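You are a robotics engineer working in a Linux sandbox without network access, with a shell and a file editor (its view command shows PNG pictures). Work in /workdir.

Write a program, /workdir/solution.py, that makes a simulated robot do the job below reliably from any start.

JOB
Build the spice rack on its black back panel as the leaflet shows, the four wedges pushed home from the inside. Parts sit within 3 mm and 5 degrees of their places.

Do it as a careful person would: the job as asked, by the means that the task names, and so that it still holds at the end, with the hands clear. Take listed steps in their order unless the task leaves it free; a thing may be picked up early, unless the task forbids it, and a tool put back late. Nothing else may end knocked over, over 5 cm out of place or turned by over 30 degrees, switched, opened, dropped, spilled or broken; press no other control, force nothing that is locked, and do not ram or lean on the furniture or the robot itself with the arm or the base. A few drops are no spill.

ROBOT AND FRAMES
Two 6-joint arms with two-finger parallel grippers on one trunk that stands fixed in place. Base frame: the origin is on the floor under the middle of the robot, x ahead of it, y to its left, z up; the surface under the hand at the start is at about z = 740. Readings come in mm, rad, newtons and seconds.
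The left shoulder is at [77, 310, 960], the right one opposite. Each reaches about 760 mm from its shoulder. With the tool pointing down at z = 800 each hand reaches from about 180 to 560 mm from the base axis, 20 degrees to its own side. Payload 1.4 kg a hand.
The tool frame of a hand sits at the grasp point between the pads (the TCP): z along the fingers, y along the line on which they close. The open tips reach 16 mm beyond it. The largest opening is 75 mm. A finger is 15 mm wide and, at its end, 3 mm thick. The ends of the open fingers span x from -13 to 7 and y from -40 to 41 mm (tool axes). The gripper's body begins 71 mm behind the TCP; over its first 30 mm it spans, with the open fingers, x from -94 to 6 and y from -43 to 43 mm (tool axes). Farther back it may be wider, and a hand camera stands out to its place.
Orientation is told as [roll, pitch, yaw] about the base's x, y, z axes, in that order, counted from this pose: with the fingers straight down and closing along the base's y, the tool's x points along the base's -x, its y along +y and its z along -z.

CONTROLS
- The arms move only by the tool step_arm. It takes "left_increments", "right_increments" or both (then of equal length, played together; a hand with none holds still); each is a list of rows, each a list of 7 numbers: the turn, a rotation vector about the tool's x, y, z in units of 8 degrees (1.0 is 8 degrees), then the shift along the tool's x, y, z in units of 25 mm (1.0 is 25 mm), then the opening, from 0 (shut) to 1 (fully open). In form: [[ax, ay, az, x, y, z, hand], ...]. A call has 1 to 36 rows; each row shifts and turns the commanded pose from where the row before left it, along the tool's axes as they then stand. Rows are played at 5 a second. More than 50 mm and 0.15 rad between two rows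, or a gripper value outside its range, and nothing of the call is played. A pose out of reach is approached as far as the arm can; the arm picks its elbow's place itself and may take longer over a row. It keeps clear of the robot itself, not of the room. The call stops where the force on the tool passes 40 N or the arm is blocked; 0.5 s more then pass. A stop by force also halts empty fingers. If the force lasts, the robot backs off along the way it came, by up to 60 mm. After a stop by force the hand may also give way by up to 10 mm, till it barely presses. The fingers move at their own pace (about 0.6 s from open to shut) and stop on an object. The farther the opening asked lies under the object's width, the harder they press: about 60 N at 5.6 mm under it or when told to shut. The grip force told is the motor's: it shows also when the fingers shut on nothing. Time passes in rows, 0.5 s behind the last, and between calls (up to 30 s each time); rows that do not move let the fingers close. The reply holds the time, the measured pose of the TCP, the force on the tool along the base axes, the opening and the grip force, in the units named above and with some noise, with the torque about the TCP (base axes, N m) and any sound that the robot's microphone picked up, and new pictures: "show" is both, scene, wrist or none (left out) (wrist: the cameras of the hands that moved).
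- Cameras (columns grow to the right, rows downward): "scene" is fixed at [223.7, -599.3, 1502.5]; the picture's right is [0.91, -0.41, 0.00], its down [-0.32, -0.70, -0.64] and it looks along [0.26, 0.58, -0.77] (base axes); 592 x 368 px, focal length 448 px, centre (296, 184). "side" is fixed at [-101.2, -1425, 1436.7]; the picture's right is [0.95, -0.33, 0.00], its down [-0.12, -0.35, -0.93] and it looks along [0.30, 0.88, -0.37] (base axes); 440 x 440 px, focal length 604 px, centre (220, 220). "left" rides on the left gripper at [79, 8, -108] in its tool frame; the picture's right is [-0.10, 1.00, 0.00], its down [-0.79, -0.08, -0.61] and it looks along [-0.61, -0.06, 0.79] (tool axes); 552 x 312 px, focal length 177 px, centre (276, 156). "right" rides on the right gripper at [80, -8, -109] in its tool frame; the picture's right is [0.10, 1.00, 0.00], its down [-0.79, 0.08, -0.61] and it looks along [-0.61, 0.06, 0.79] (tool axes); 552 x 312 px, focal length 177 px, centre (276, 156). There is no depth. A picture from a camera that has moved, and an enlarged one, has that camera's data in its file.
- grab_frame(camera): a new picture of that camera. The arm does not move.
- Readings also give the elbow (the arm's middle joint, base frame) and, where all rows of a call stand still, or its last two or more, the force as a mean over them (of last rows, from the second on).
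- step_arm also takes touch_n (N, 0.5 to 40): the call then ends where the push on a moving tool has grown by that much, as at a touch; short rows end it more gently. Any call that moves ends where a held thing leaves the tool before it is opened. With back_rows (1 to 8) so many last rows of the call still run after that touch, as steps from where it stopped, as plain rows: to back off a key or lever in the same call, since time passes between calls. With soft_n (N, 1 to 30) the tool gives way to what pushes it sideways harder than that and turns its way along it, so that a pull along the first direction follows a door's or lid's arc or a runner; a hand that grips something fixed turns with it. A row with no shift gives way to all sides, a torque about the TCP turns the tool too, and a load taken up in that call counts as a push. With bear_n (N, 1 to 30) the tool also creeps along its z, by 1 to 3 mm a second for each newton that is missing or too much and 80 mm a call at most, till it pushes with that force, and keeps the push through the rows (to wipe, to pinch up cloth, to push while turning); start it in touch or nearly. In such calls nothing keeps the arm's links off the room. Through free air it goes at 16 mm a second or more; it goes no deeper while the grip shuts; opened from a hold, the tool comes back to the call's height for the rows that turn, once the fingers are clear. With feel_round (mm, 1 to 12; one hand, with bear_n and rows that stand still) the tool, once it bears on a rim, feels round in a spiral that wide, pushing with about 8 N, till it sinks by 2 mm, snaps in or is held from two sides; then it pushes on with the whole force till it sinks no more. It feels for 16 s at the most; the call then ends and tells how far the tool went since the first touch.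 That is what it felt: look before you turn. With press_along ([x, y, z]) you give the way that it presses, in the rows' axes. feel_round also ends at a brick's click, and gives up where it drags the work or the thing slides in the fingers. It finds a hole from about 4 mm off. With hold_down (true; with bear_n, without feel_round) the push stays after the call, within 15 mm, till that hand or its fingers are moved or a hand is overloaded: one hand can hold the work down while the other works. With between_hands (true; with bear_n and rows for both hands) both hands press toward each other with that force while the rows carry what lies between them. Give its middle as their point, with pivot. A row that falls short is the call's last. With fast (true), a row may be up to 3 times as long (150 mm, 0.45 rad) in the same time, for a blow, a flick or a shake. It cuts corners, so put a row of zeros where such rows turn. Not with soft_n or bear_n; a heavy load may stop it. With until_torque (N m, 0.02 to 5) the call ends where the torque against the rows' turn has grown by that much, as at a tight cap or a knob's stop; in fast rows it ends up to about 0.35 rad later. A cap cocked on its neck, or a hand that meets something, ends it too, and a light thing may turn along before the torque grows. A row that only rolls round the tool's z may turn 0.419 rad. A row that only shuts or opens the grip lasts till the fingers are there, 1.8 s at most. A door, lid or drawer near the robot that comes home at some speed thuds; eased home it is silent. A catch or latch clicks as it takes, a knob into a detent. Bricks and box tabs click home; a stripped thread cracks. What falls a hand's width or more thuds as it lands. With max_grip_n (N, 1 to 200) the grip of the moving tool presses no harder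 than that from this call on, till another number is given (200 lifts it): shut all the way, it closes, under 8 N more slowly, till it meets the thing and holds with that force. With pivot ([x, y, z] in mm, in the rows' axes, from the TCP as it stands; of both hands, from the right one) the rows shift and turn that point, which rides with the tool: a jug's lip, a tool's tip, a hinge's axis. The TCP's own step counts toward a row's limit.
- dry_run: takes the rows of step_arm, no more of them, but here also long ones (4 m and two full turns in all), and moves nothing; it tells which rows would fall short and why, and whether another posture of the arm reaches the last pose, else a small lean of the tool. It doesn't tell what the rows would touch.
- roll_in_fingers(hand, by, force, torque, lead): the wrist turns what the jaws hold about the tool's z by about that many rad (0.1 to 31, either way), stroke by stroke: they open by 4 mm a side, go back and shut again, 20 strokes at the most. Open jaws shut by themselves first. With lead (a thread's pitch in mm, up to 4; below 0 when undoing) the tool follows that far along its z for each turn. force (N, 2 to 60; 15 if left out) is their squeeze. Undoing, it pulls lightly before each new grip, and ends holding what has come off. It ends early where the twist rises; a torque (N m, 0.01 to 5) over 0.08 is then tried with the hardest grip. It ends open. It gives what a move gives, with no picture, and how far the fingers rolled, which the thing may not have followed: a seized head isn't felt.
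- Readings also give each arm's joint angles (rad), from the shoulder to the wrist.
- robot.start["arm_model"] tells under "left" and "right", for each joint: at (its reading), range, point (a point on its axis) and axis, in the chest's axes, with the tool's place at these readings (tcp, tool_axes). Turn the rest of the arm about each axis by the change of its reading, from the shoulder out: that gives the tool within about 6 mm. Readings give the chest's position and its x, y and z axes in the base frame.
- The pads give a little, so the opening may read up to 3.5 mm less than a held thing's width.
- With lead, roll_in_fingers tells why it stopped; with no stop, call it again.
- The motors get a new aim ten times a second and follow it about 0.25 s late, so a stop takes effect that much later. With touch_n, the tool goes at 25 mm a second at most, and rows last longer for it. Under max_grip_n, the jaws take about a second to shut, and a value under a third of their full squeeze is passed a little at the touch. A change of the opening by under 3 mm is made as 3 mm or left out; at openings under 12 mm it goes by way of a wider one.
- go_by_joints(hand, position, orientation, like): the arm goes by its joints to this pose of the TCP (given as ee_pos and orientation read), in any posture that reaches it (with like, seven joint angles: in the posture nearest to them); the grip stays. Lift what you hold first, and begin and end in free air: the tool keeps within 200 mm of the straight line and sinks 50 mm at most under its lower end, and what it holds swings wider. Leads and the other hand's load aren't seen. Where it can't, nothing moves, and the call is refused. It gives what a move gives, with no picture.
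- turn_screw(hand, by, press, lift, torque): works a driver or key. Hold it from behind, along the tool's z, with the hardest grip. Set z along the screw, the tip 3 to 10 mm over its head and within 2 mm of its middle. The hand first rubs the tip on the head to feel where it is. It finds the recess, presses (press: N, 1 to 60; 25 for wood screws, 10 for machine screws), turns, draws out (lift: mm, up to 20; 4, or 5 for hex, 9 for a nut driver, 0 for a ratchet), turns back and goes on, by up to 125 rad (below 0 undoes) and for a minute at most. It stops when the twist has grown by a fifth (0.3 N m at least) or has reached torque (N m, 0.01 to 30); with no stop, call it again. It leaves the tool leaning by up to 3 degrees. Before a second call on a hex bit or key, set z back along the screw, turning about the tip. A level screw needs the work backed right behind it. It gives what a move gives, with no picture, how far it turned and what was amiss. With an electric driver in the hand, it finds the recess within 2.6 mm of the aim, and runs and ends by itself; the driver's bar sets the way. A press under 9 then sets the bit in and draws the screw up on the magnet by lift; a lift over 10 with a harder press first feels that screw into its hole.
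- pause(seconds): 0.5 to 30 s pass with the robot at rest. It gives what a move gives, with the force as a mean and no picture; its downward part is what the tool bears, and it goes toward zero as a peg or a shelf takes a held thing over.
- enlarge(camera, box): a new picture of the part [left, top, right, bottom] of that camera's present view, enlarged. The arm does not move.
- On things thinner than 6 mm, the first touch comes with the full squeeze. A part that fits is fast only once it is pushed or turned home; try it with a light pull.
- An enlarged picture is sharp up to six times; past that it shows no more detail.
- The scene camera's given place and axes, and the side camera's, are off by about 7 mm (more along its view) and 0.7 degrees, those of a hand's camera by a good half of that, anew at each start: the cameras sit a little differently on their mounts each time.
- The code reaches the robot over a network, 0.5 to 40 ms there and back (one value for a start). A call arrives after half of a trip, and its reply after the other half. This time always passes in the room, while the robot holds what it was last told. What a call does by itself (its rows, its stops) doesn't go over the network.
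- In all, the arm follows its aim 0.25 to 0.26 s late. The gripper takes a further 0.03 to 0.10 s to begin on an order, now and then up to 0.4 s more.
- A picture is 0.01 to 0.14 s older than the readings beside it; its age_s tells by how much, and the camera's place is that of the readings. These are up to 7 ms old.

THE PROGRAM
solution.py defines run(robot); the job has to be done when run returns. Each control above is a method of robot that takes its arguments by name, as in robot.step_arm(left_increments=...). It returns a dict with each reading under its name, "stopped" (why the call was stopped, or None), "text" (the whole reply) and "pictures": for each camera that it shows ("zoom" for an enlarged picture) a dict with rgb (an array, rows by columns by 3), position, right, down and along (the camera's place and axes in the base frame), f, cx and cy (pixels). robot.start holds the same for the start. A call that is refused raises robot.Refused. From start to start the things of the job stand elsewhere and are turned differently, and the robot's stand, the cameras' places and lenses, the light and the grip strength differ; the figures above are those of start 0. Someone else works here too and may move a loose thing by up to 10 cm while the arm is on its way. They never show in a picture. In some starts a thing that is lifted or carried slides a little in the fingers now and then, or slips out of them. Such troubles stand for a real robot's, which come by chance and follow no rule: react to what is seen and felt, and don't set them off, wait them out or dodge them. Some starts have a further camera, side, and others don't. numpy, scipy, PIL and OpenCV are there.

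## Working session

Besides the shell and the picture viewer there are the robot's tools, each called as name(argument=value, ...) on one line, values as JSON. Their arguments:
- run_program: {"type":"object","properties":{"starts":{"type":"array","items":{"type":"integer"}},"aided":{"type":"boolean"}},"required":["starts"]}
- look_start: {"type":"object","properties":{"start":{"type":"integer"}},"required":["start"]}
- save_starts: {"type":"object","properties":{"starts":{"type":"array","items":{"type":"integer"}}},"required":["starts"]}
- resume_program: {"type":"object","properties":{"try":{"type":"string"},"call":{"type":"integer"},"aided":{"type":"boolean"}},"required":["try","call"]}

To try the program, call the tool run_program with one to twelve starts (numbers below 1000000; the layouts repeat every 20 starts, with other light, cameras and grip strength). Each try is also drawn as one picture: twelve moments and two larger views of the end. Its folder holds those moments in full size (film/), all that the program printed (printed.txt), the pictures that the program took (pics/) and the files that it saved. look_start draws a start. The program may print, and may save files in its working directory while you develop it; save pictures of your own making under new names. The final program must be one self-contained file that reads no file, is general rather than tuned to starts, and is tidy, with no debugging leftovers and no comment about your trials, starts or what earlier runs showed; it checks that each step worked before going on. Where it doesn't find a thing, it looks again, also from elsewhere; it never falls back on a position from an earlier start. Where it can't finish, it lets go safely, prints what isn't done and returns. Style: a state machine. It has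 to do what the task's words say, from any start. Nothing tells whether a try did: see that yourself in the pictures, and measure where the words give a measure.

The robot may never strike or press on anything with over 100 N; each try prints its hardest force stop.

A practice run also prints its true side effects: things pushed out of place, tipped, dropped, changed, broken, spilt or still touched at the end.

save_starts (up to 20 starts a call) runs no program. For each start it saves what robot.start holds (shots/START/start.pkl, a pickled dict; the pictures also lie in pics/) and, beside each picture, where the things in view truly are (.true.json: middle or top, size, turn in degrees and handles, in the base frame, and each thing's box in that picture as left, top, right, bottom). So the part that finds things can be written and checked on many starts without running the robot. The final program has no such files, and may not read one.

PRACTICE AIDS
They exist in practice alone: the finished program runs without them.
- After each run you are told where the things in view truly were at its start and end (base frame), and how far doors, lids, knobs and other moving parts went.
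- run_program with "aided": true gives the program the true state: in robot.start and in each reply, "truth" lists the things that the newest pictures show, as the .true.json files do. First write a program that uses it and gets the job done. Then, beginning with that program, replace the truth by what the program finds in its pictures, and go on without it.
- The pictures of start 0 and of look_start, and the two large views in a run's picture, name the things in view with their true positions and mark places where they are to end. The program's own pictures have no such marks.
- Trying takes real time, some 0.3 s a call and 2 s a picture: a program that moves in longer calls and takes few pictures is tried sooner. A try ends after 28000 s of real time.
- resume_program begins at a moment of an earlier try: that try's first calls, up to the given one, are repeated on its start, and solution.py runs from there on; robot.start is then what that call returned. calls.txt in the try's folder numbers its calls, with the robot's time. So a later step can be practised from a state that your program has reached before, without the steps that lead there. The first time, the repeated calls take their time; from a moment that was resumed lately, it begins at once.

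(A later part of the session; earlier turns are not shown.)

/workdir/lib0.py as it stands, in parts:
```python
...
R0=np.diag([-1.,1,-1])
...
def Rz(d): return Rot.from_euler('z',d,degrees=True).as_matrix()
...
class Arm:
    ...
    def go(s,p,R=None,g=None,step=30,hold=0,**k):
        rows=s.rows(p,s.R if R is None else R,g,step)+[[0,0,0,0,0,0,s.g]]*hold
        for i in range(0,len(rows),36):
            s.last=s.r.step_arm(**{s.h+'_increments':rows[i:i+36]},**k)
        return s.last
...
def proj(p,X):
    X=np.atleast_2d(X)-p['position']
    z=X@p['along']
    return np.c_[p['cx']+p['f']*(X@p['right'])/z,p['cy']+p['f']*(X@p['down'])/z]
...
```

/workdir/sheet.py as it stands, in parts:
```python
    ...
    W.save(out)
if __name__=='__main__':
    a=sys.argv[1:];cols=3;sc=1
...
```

View /workdir/v/z.png

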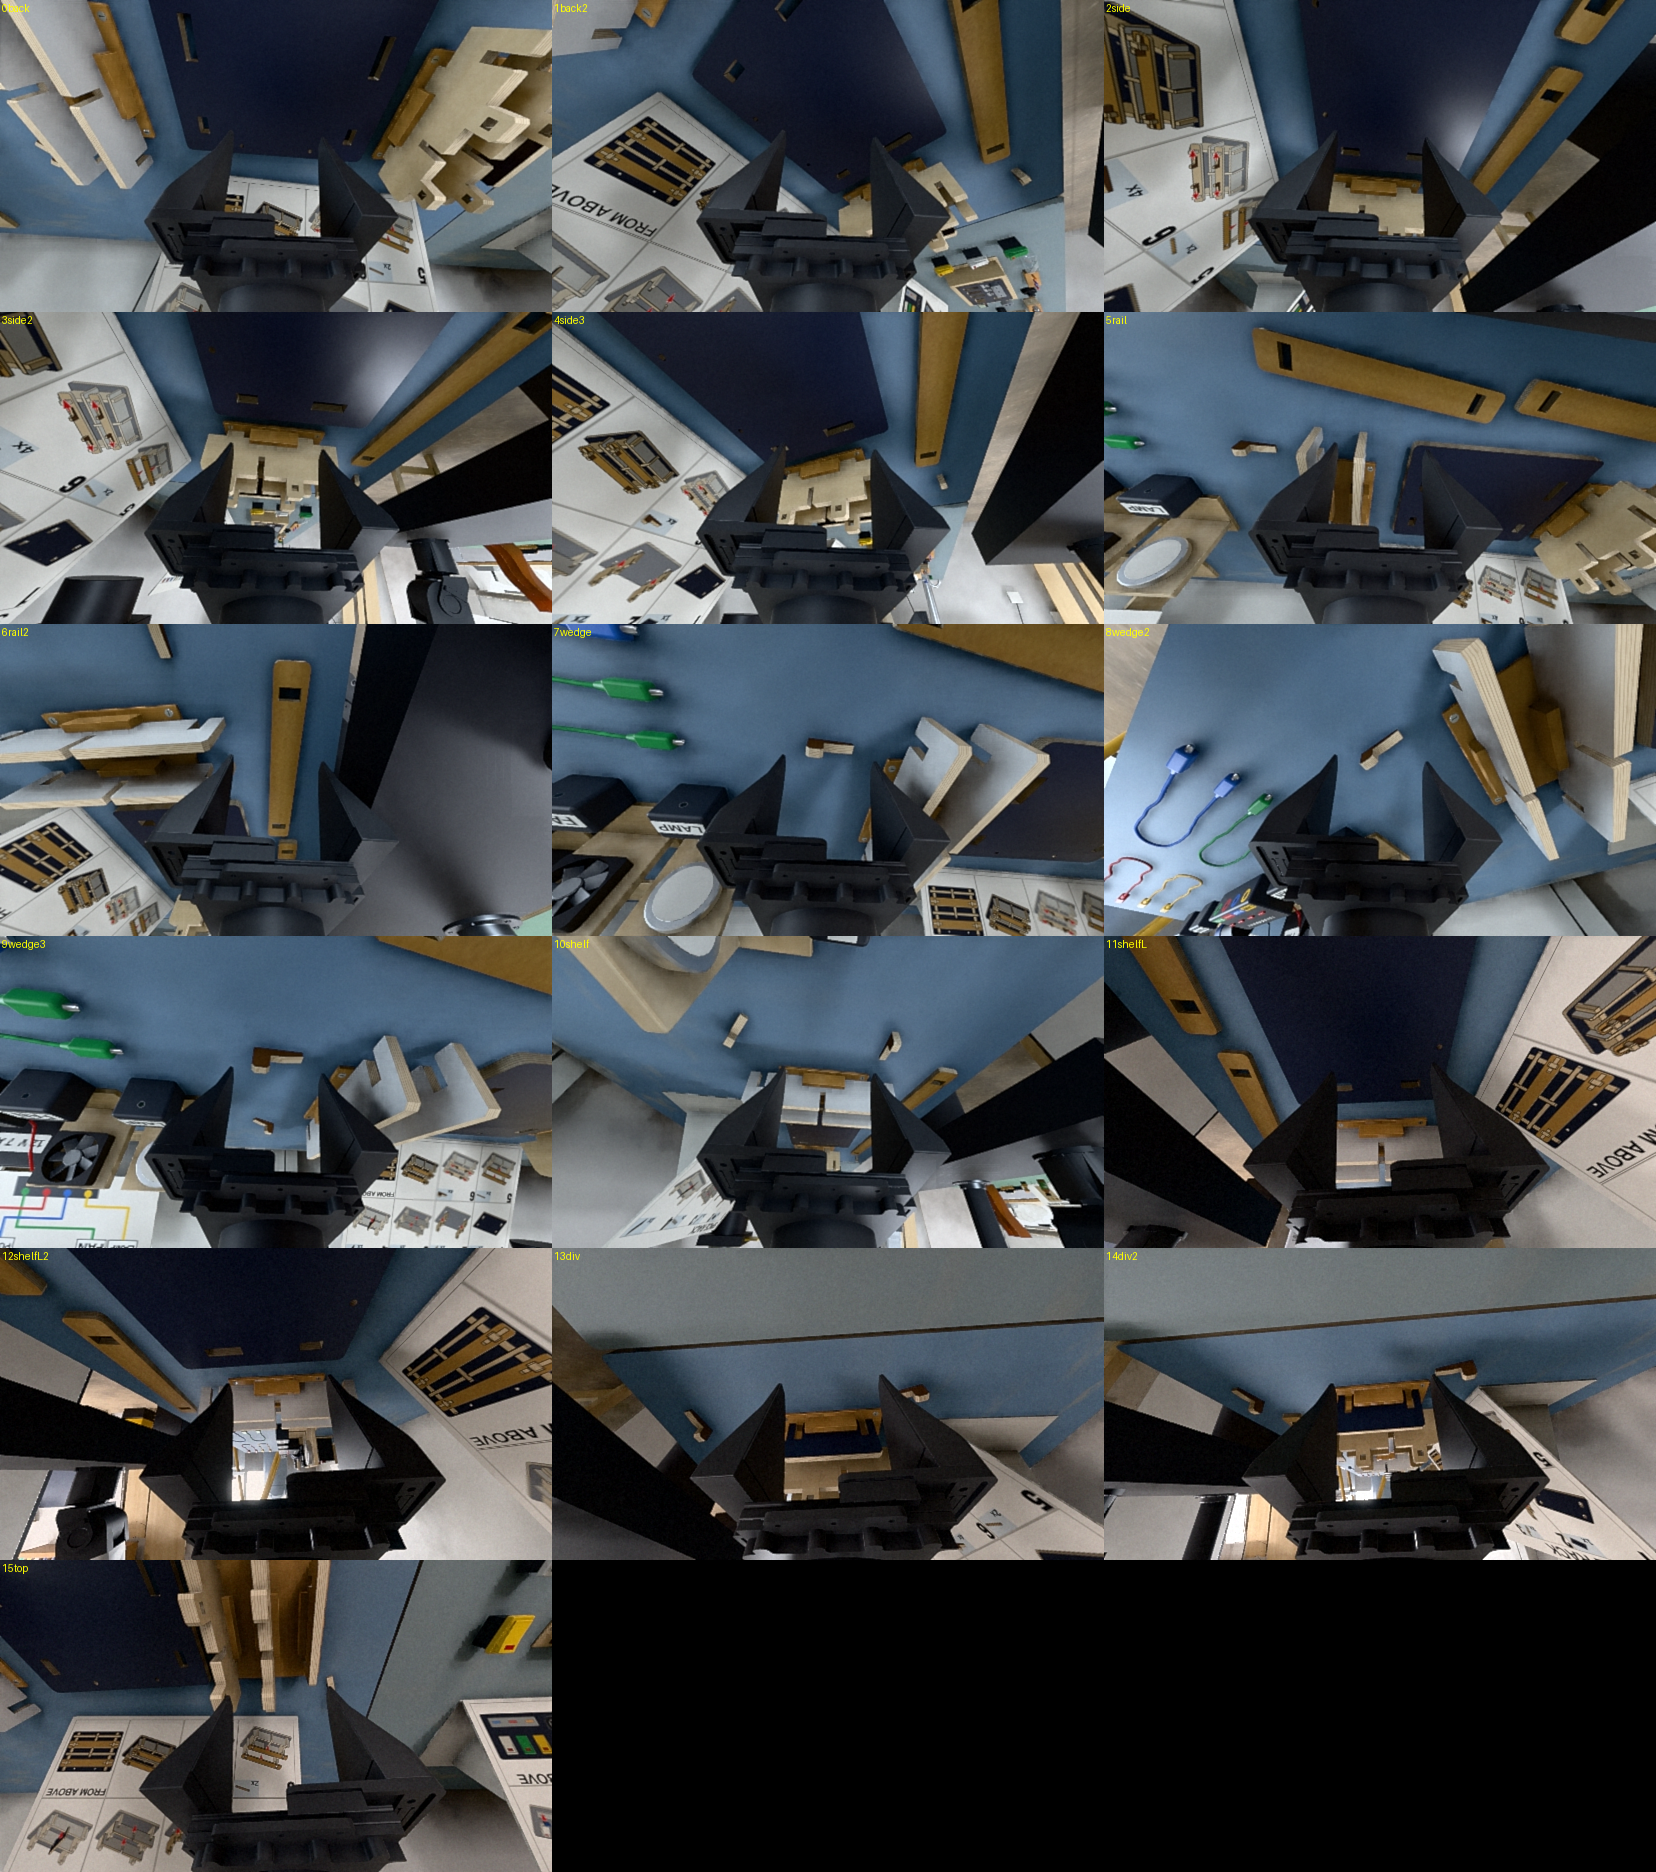

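```bash
cd /workdir; cat > solution.py <<'E'
import os,sys
sys.path.insert(0,'/workdir')
from lib0 import *
def run(robot):
    A=Arm(robot,'right');L=Arm(robot,'left');S=[]
    A.go(A.p+[0,0,30],show='none');L.go(L.p+[0,0,30],show='none')
    A.go([250,-480,1020],R0,show='none');L.go([250,480,1020],R0,show='none')
    sc=robot.grab_frame(camera='scene')['pictures']['scene']
    for t in robot.start['truth']:
        if any(w in t['name'] for w in ['spice','birch','shelf strip','oak guard','wedge','divider']):
            c=np.array(t['centre']);sz=np.array(t['size'])/2+8
            X=c+np.array([[a,b,d] for a in(-1,1) for b in(-1,1) for d in(-1,1)])*sz@Rz(t['yaw']).T
            u=proj(sc,X);m=(u.min(0)+u.max(0))/2;w=np.maximum(u.max(0)-u.min(0),[98,61])/2
            box=[max(0,m[0]-w[0]),max(0,m[1]-w[1]),min(592,m[0]+w[0]),min(368,m[1]+w[1])]
            try: S.append((t,robot.enlarge(camera='scene',box=[float(b) for b in box])['pictures']['zoom']))
            except robot.Refused as e: print(e)
    pickle.dump((sc,S),open('S.pkl','wb'))
E
```

```text
(no output)
```

run_program(starts=[19,18], aided=true)

```text
start 19: the program ran to its end; ended at 8 s after 17 calls; force stops 0; side effects: none; picture: runs/005_start19/film.png
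truly, at the start (base frame, mm): spice rack back middle [486.0, -11.0, 746.0], turned -91.0 degrees; birch side panel middle [500.0, 210.0, 795.0], turned 0.0 degrees; white shelf strip middle [500.0, -215.0, 776.0], turned 0.0 degrees; oak guard rail middle [338.0, 120.0, 744.0], turned 89.0 degrees; walnut wedge middle [345.0, 278.0, 751.0], turned -7.0 degrees; walnut wedge middle [406.0, 323.0, 751.0], turned -71.0 degrees; birch side panel middle [500.0, 155.0, 795.0], turned 0.0 degrees; white shelf strip middle [500.0, -270.0, 776.0], turned 0.0 degrees; oak guard rail middle [323.0, -168.0, 744.0], turned -92.0 degrees; walnut wedge middle [472.0, -373.0, 751.0], turned 100.0 degrees; walnut wedge middle [522.0, -355.0, 751.0], turned -28.0 degrees; black divider middle [500.0, 265.0, 776.0], turned 0.0 degrees; green rocker switch middle [360.0, 510.0, 760.0], turned -90.0 degrees
truly, at the end (base frame, mm): spice rack back middle [486.0, -11.0, 746.0], turned -91.0 degrees; birch side panel middle [500.0, 210.0, 795.0], turned 0.0 degrees; white shelf strip middle [500.0, -215.0, 776.0], turned 0.0 degrees; oak guard rail middle [338.0, 120.0, 744.0], turned 89.0 degrees; walnut wedge middle [345.0, 278.0, 751.0], turned -7.0 degrees; walnut wedge middle [406.0, 323.0, 751.0], turned -71.0 degrees; birch side panel middle [500.0, 155.0, 795.0], turned 0.0 degrees; white shelf strip middle [500.0, -270.0, 776.0], turned 0.0 degrees; oak guard rail middle [323.0, -168.0, 744.0], turned -92.0 degrees; walnut wedge middle [472.0, -373.0, 751.0], turned 100.0 degrees; walnut wedge middle [522.0, -355.0, 751.0], turned -28.0 degrees; black divider middle [500.0, 265.0, 776.0], turned 0.0 degrees; green rocker switch middle [360.0, 510.0, 760.0], turned -90.0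 degrees; blue plug middle [297.0, -521.0, 747.0], turned 0.0 degrees; blue plug middle [342.0, -521.0, 747.0], turned 0.0 degrees; green plug middle [382.0, -521.0, 747.0], turned 0.0 degrees

start 18: the program ran to its end; ended at 5 s after 17 calls; force stops 0; side effects: none; picture: runs/005_start18/film.png
truly, at the start (base frame, mm): spice rack back middle [509.0, -72.0, 746.0], turned -91.0 degrees; birch side panel middle [500.0, 160.0, 795.0], turned 0.0 degrees; white shelf strip middle [500.0, -265.0, 776.0], turned 0.0 degrees; oak guard rail middle [311.0, 48.0, 744.0], turned -102.0 degrees; walnut wedge middle [678.0, 206.0, 751.0], turned -8.0 degrees; walnut wedge middle [475.0, 281.0, 751.0], turned -76.0 degrees; birch side panel middle [500.0, 105.0, 795.0], turned 0.0 degrees; white shelf strip middle [500.0, -320.0, 776.0], turned 0.0 degrees; oak guard rail middle [321.0, -261.0, 744.0], turned -92.0 degrees; walnut wedge middle [419.0, -420.0, 751.0], turned -159.0 degrees; walnut wedge middle [426.0, -235.0, 751.0], turned 166.0 degrees; black divider middle [500.0, 215.0, 776.0], turned 0.0 degrees; green rocker switch middle [360.0, 460.0, 760.0], turned -90.0 degrees; white rocker switch middle [440.0, 460.0, 760.0], turned -90.0 degrees; clear fuse cover middle [335.0, 580.0, 752.0], turned -90.0 degrees; yellow rocker switch middle [520.0, 460.0, 760.0], turned -90.0 degrees
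truly, at the end (base frame, mm): spice rack back middle [509.0, -72.0, 746.0], turned -91.0 degrees; birch side panel middle [500.0, 160.0, 795.0], turned 0.0 degrees; white shelf strip middle [500.0, -265.0, 776.0], turned 0.0 degrees; oak guard rail middle [311.0, 48.0, 744.0], turned -102.0 degrees; walnut wedge middle [678.0, 206.0, 751.0], turned -8.0 degrees; walnut wedge middle [475.0, 281.0, 751.0], turned -76.0 degrees; birch side panel middle [500.0, 105.0, 795.0], turned 0.0 degrees; white shelf strip middle [500.0, -320.0, 776.0], turned 0.0 degrees; oak guard rail middle [321.0, -261.0, 744.0], turned -92.0 degrees; walnut wedge middle [419.0, -420.0, 751.0], turned -159.0 degrees; walnut wedge middle [426.0, -235.0, 751.0], turned 166.0 degrees; black divider middle [500.0, 215.0, 776.0], turned 0.0 degrees; blue plug middle [297.0, -571.0, 747.0], turned 0.0 degrees; green rocker switch middle [360.0, 460.0, 760.0], turned -90.0 degrees; blue plug middle [342.0, -571.0, 747.0], turned 0.0 degrees; clear fuse cover middle [335.0, 580.0, 752.0], turned -90.0 degrees
```

```bash
cd /workdir; cat > rect.py <<'E'
import pickle,numpy as np,cv2
from lib0 import *
def rectify(p,o,eu,ev,ur,vr,s=4,gamma=0.7,grid=10):
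    u=np.arange(ur[0],ur[1],1/s);v=np.arange(vr[1],vr[0],-1/s)
    U,V=np.meshgrid(u,v)
    X=o+U.reshape(-1,1)*eu+V.reshape(-1,1)*ev
    m=(proj(p,X)-.5).astype('f4').reshape(*U.shape,2)
    im=cv2.remap(p['rgb'],m[...,0],m[...,1],cv2.INTER_CUBIC)
    im=(255*(im/255.)**gamma).astype('u1')
    for a in range(int(np.ceil(ur[0]/grid))*grid,int(ur[1]),grid):
        x=int((a-ur[0])*s);im[::6,x]=(255,0,0)
        if a%(2*grid)==0: cv2.putText(im,str(a),(x-8,10),0,.35,(255,255,0))
    for a in range(int(np.ceil(vr[0]/grid))*grid,int(vr[1]),grid):
        y=min(im.shape[0]-1,int((vr[1]-a)*s));im[y,::6]=(255,0,0);cv2.putText(im,str(a),(0,y),0,.35,(255,255,0))
    return im
def stack(ims,out):
    w=max(i.shape[1] for i in ims)
    cv2.imwrite(out,np.vstack([np.pad(i,((0,4),(0,w-i.shape[1]),(0,0))) for i in ims])[...,::-1])
if __name__=='__main__':
    ex,ey,ez=np.eye(3)
    sc,S=pickle.load(open('runs/005_start19/S.pkl','rb'))
    sc2,S2=pickle.load(open('runs/005_start18/S.pkl','rb'))
    ims=[]
    ims.append(rectify(S[6][1],np.array([500,149,746.]),ex,ez,(-120,120),(-15,115),5))
    ims.append(rectify(S[7][1],np.array([500,-274.5,746.]),ex,ez,(-140,140),(-15,75),5))
    ims.append(rectify(S2[11][1],np.array([500,219.5,746.]),ex,ez,(-120,120),(-15,75),5))
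    stack(ims,'v/z.png')
E
python3 rect.py
```

```text
(no output)
```

View /workdir/v/z.png

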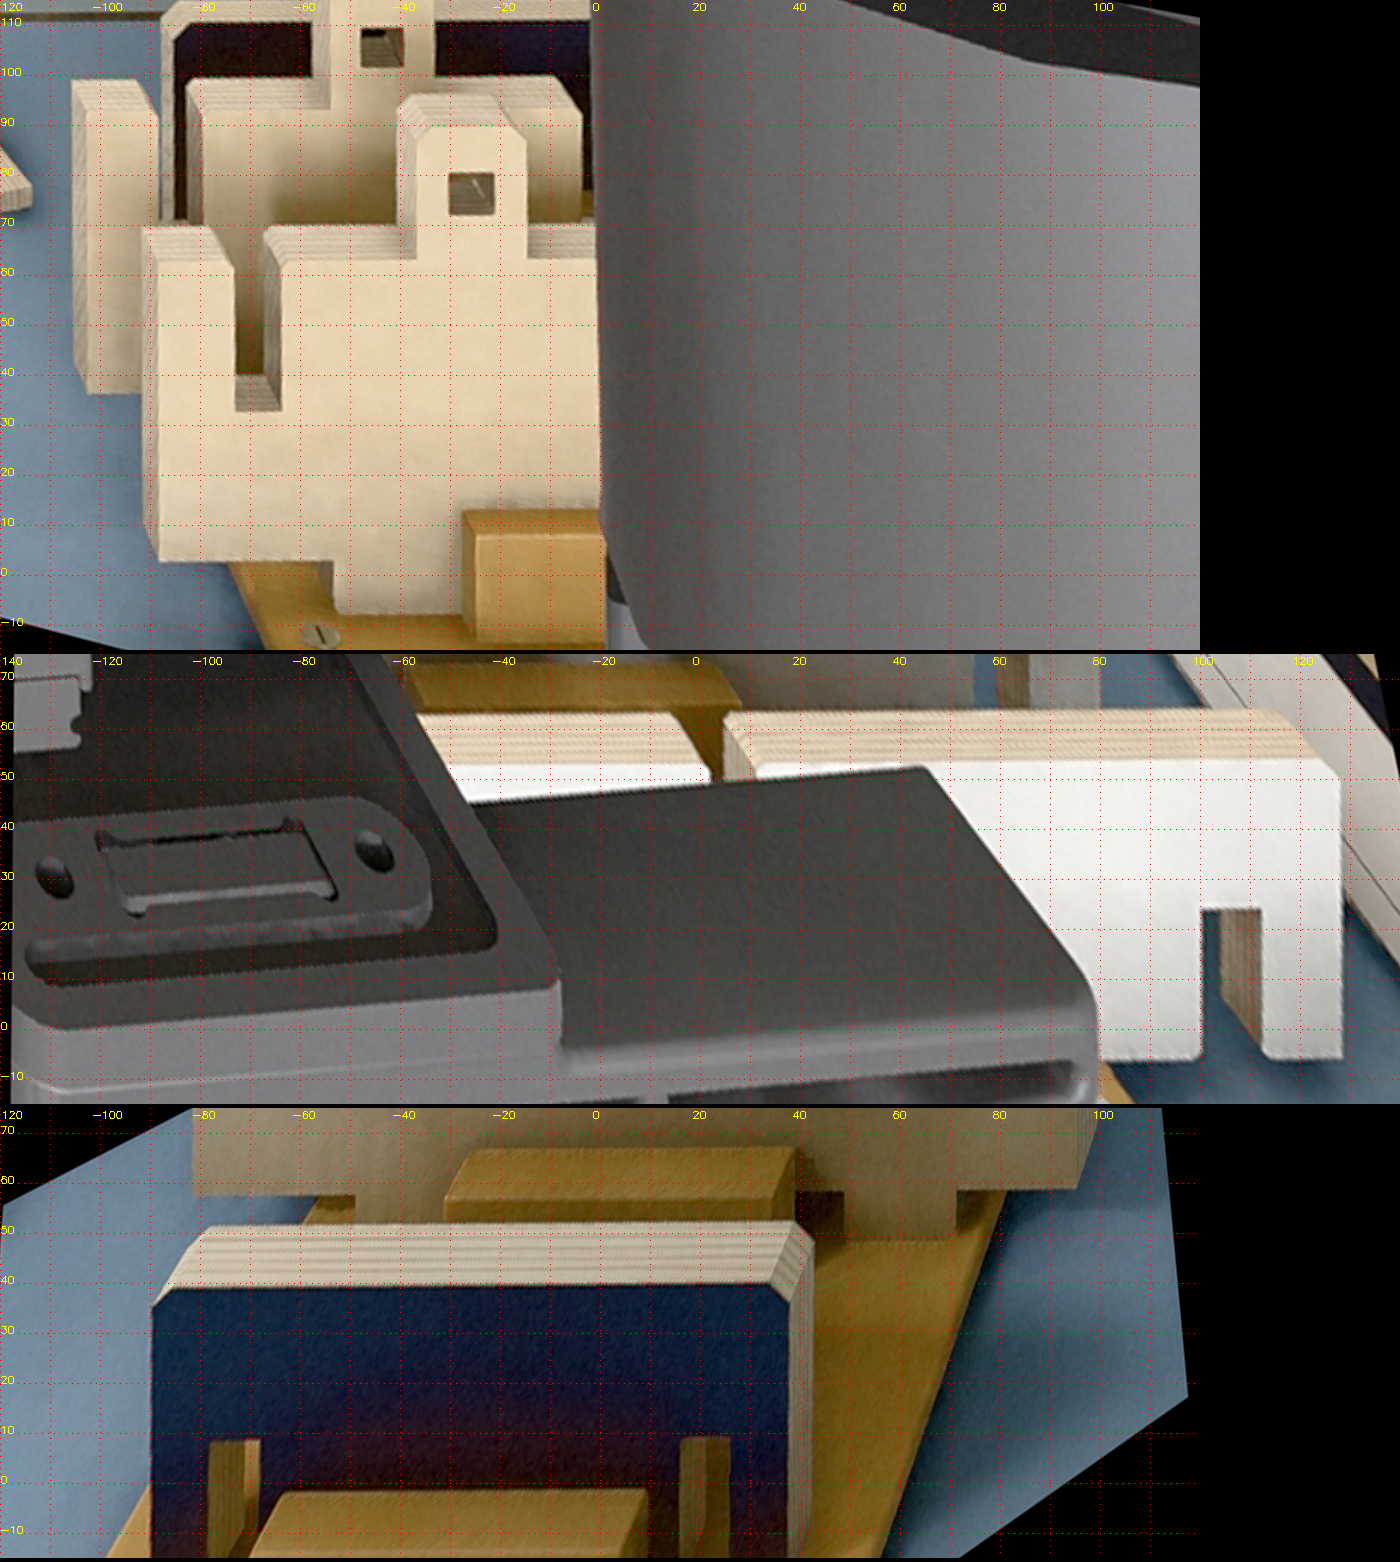

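```bash
cd /workdir; cat > t1.py <<'E'
from rect import *
ex,ey,ez=np.eye(3)
sc,S=pickle.load(open('runs/005_start19/S.pkl','rb'))
sc2,S2=pickle.load(open('runs/005_start18/S.pkl','rb'))
ims=[]
ims.append(rectify(S2[1][1],np.array([474,166,726.]),ex,ez,(-120,120),(-15,115),5))
ims.append(rectify(S2[2][1],np.array([474,-260.5,726.]),ex,ez,(-140,140),(-15,75),5))
R=Rz(-8)
ims.append(rectify(S2[4][1],np.array([655,210,720.]),R[:,0],ez,(-45,45),(-10,35),12,grid=5))
stack(ims,'v/z.png')
ims=[]
R=Rz(-91)
ims.append(rectify(S2[0][1],np.array([500,-50,752.]),R[:,0],R[:,1],(-170,170),(-130,130),4,gamma=.5))
R=Rz(-92)
ims.append(rectify(S2[8][1],np.array([311,-240,749.]),R[:,0],R[:,1],(-170,170),(-40,40),4))
stack(ims,'v/z2.png')
E
python3 t1.py
```

```text
(no output)
```

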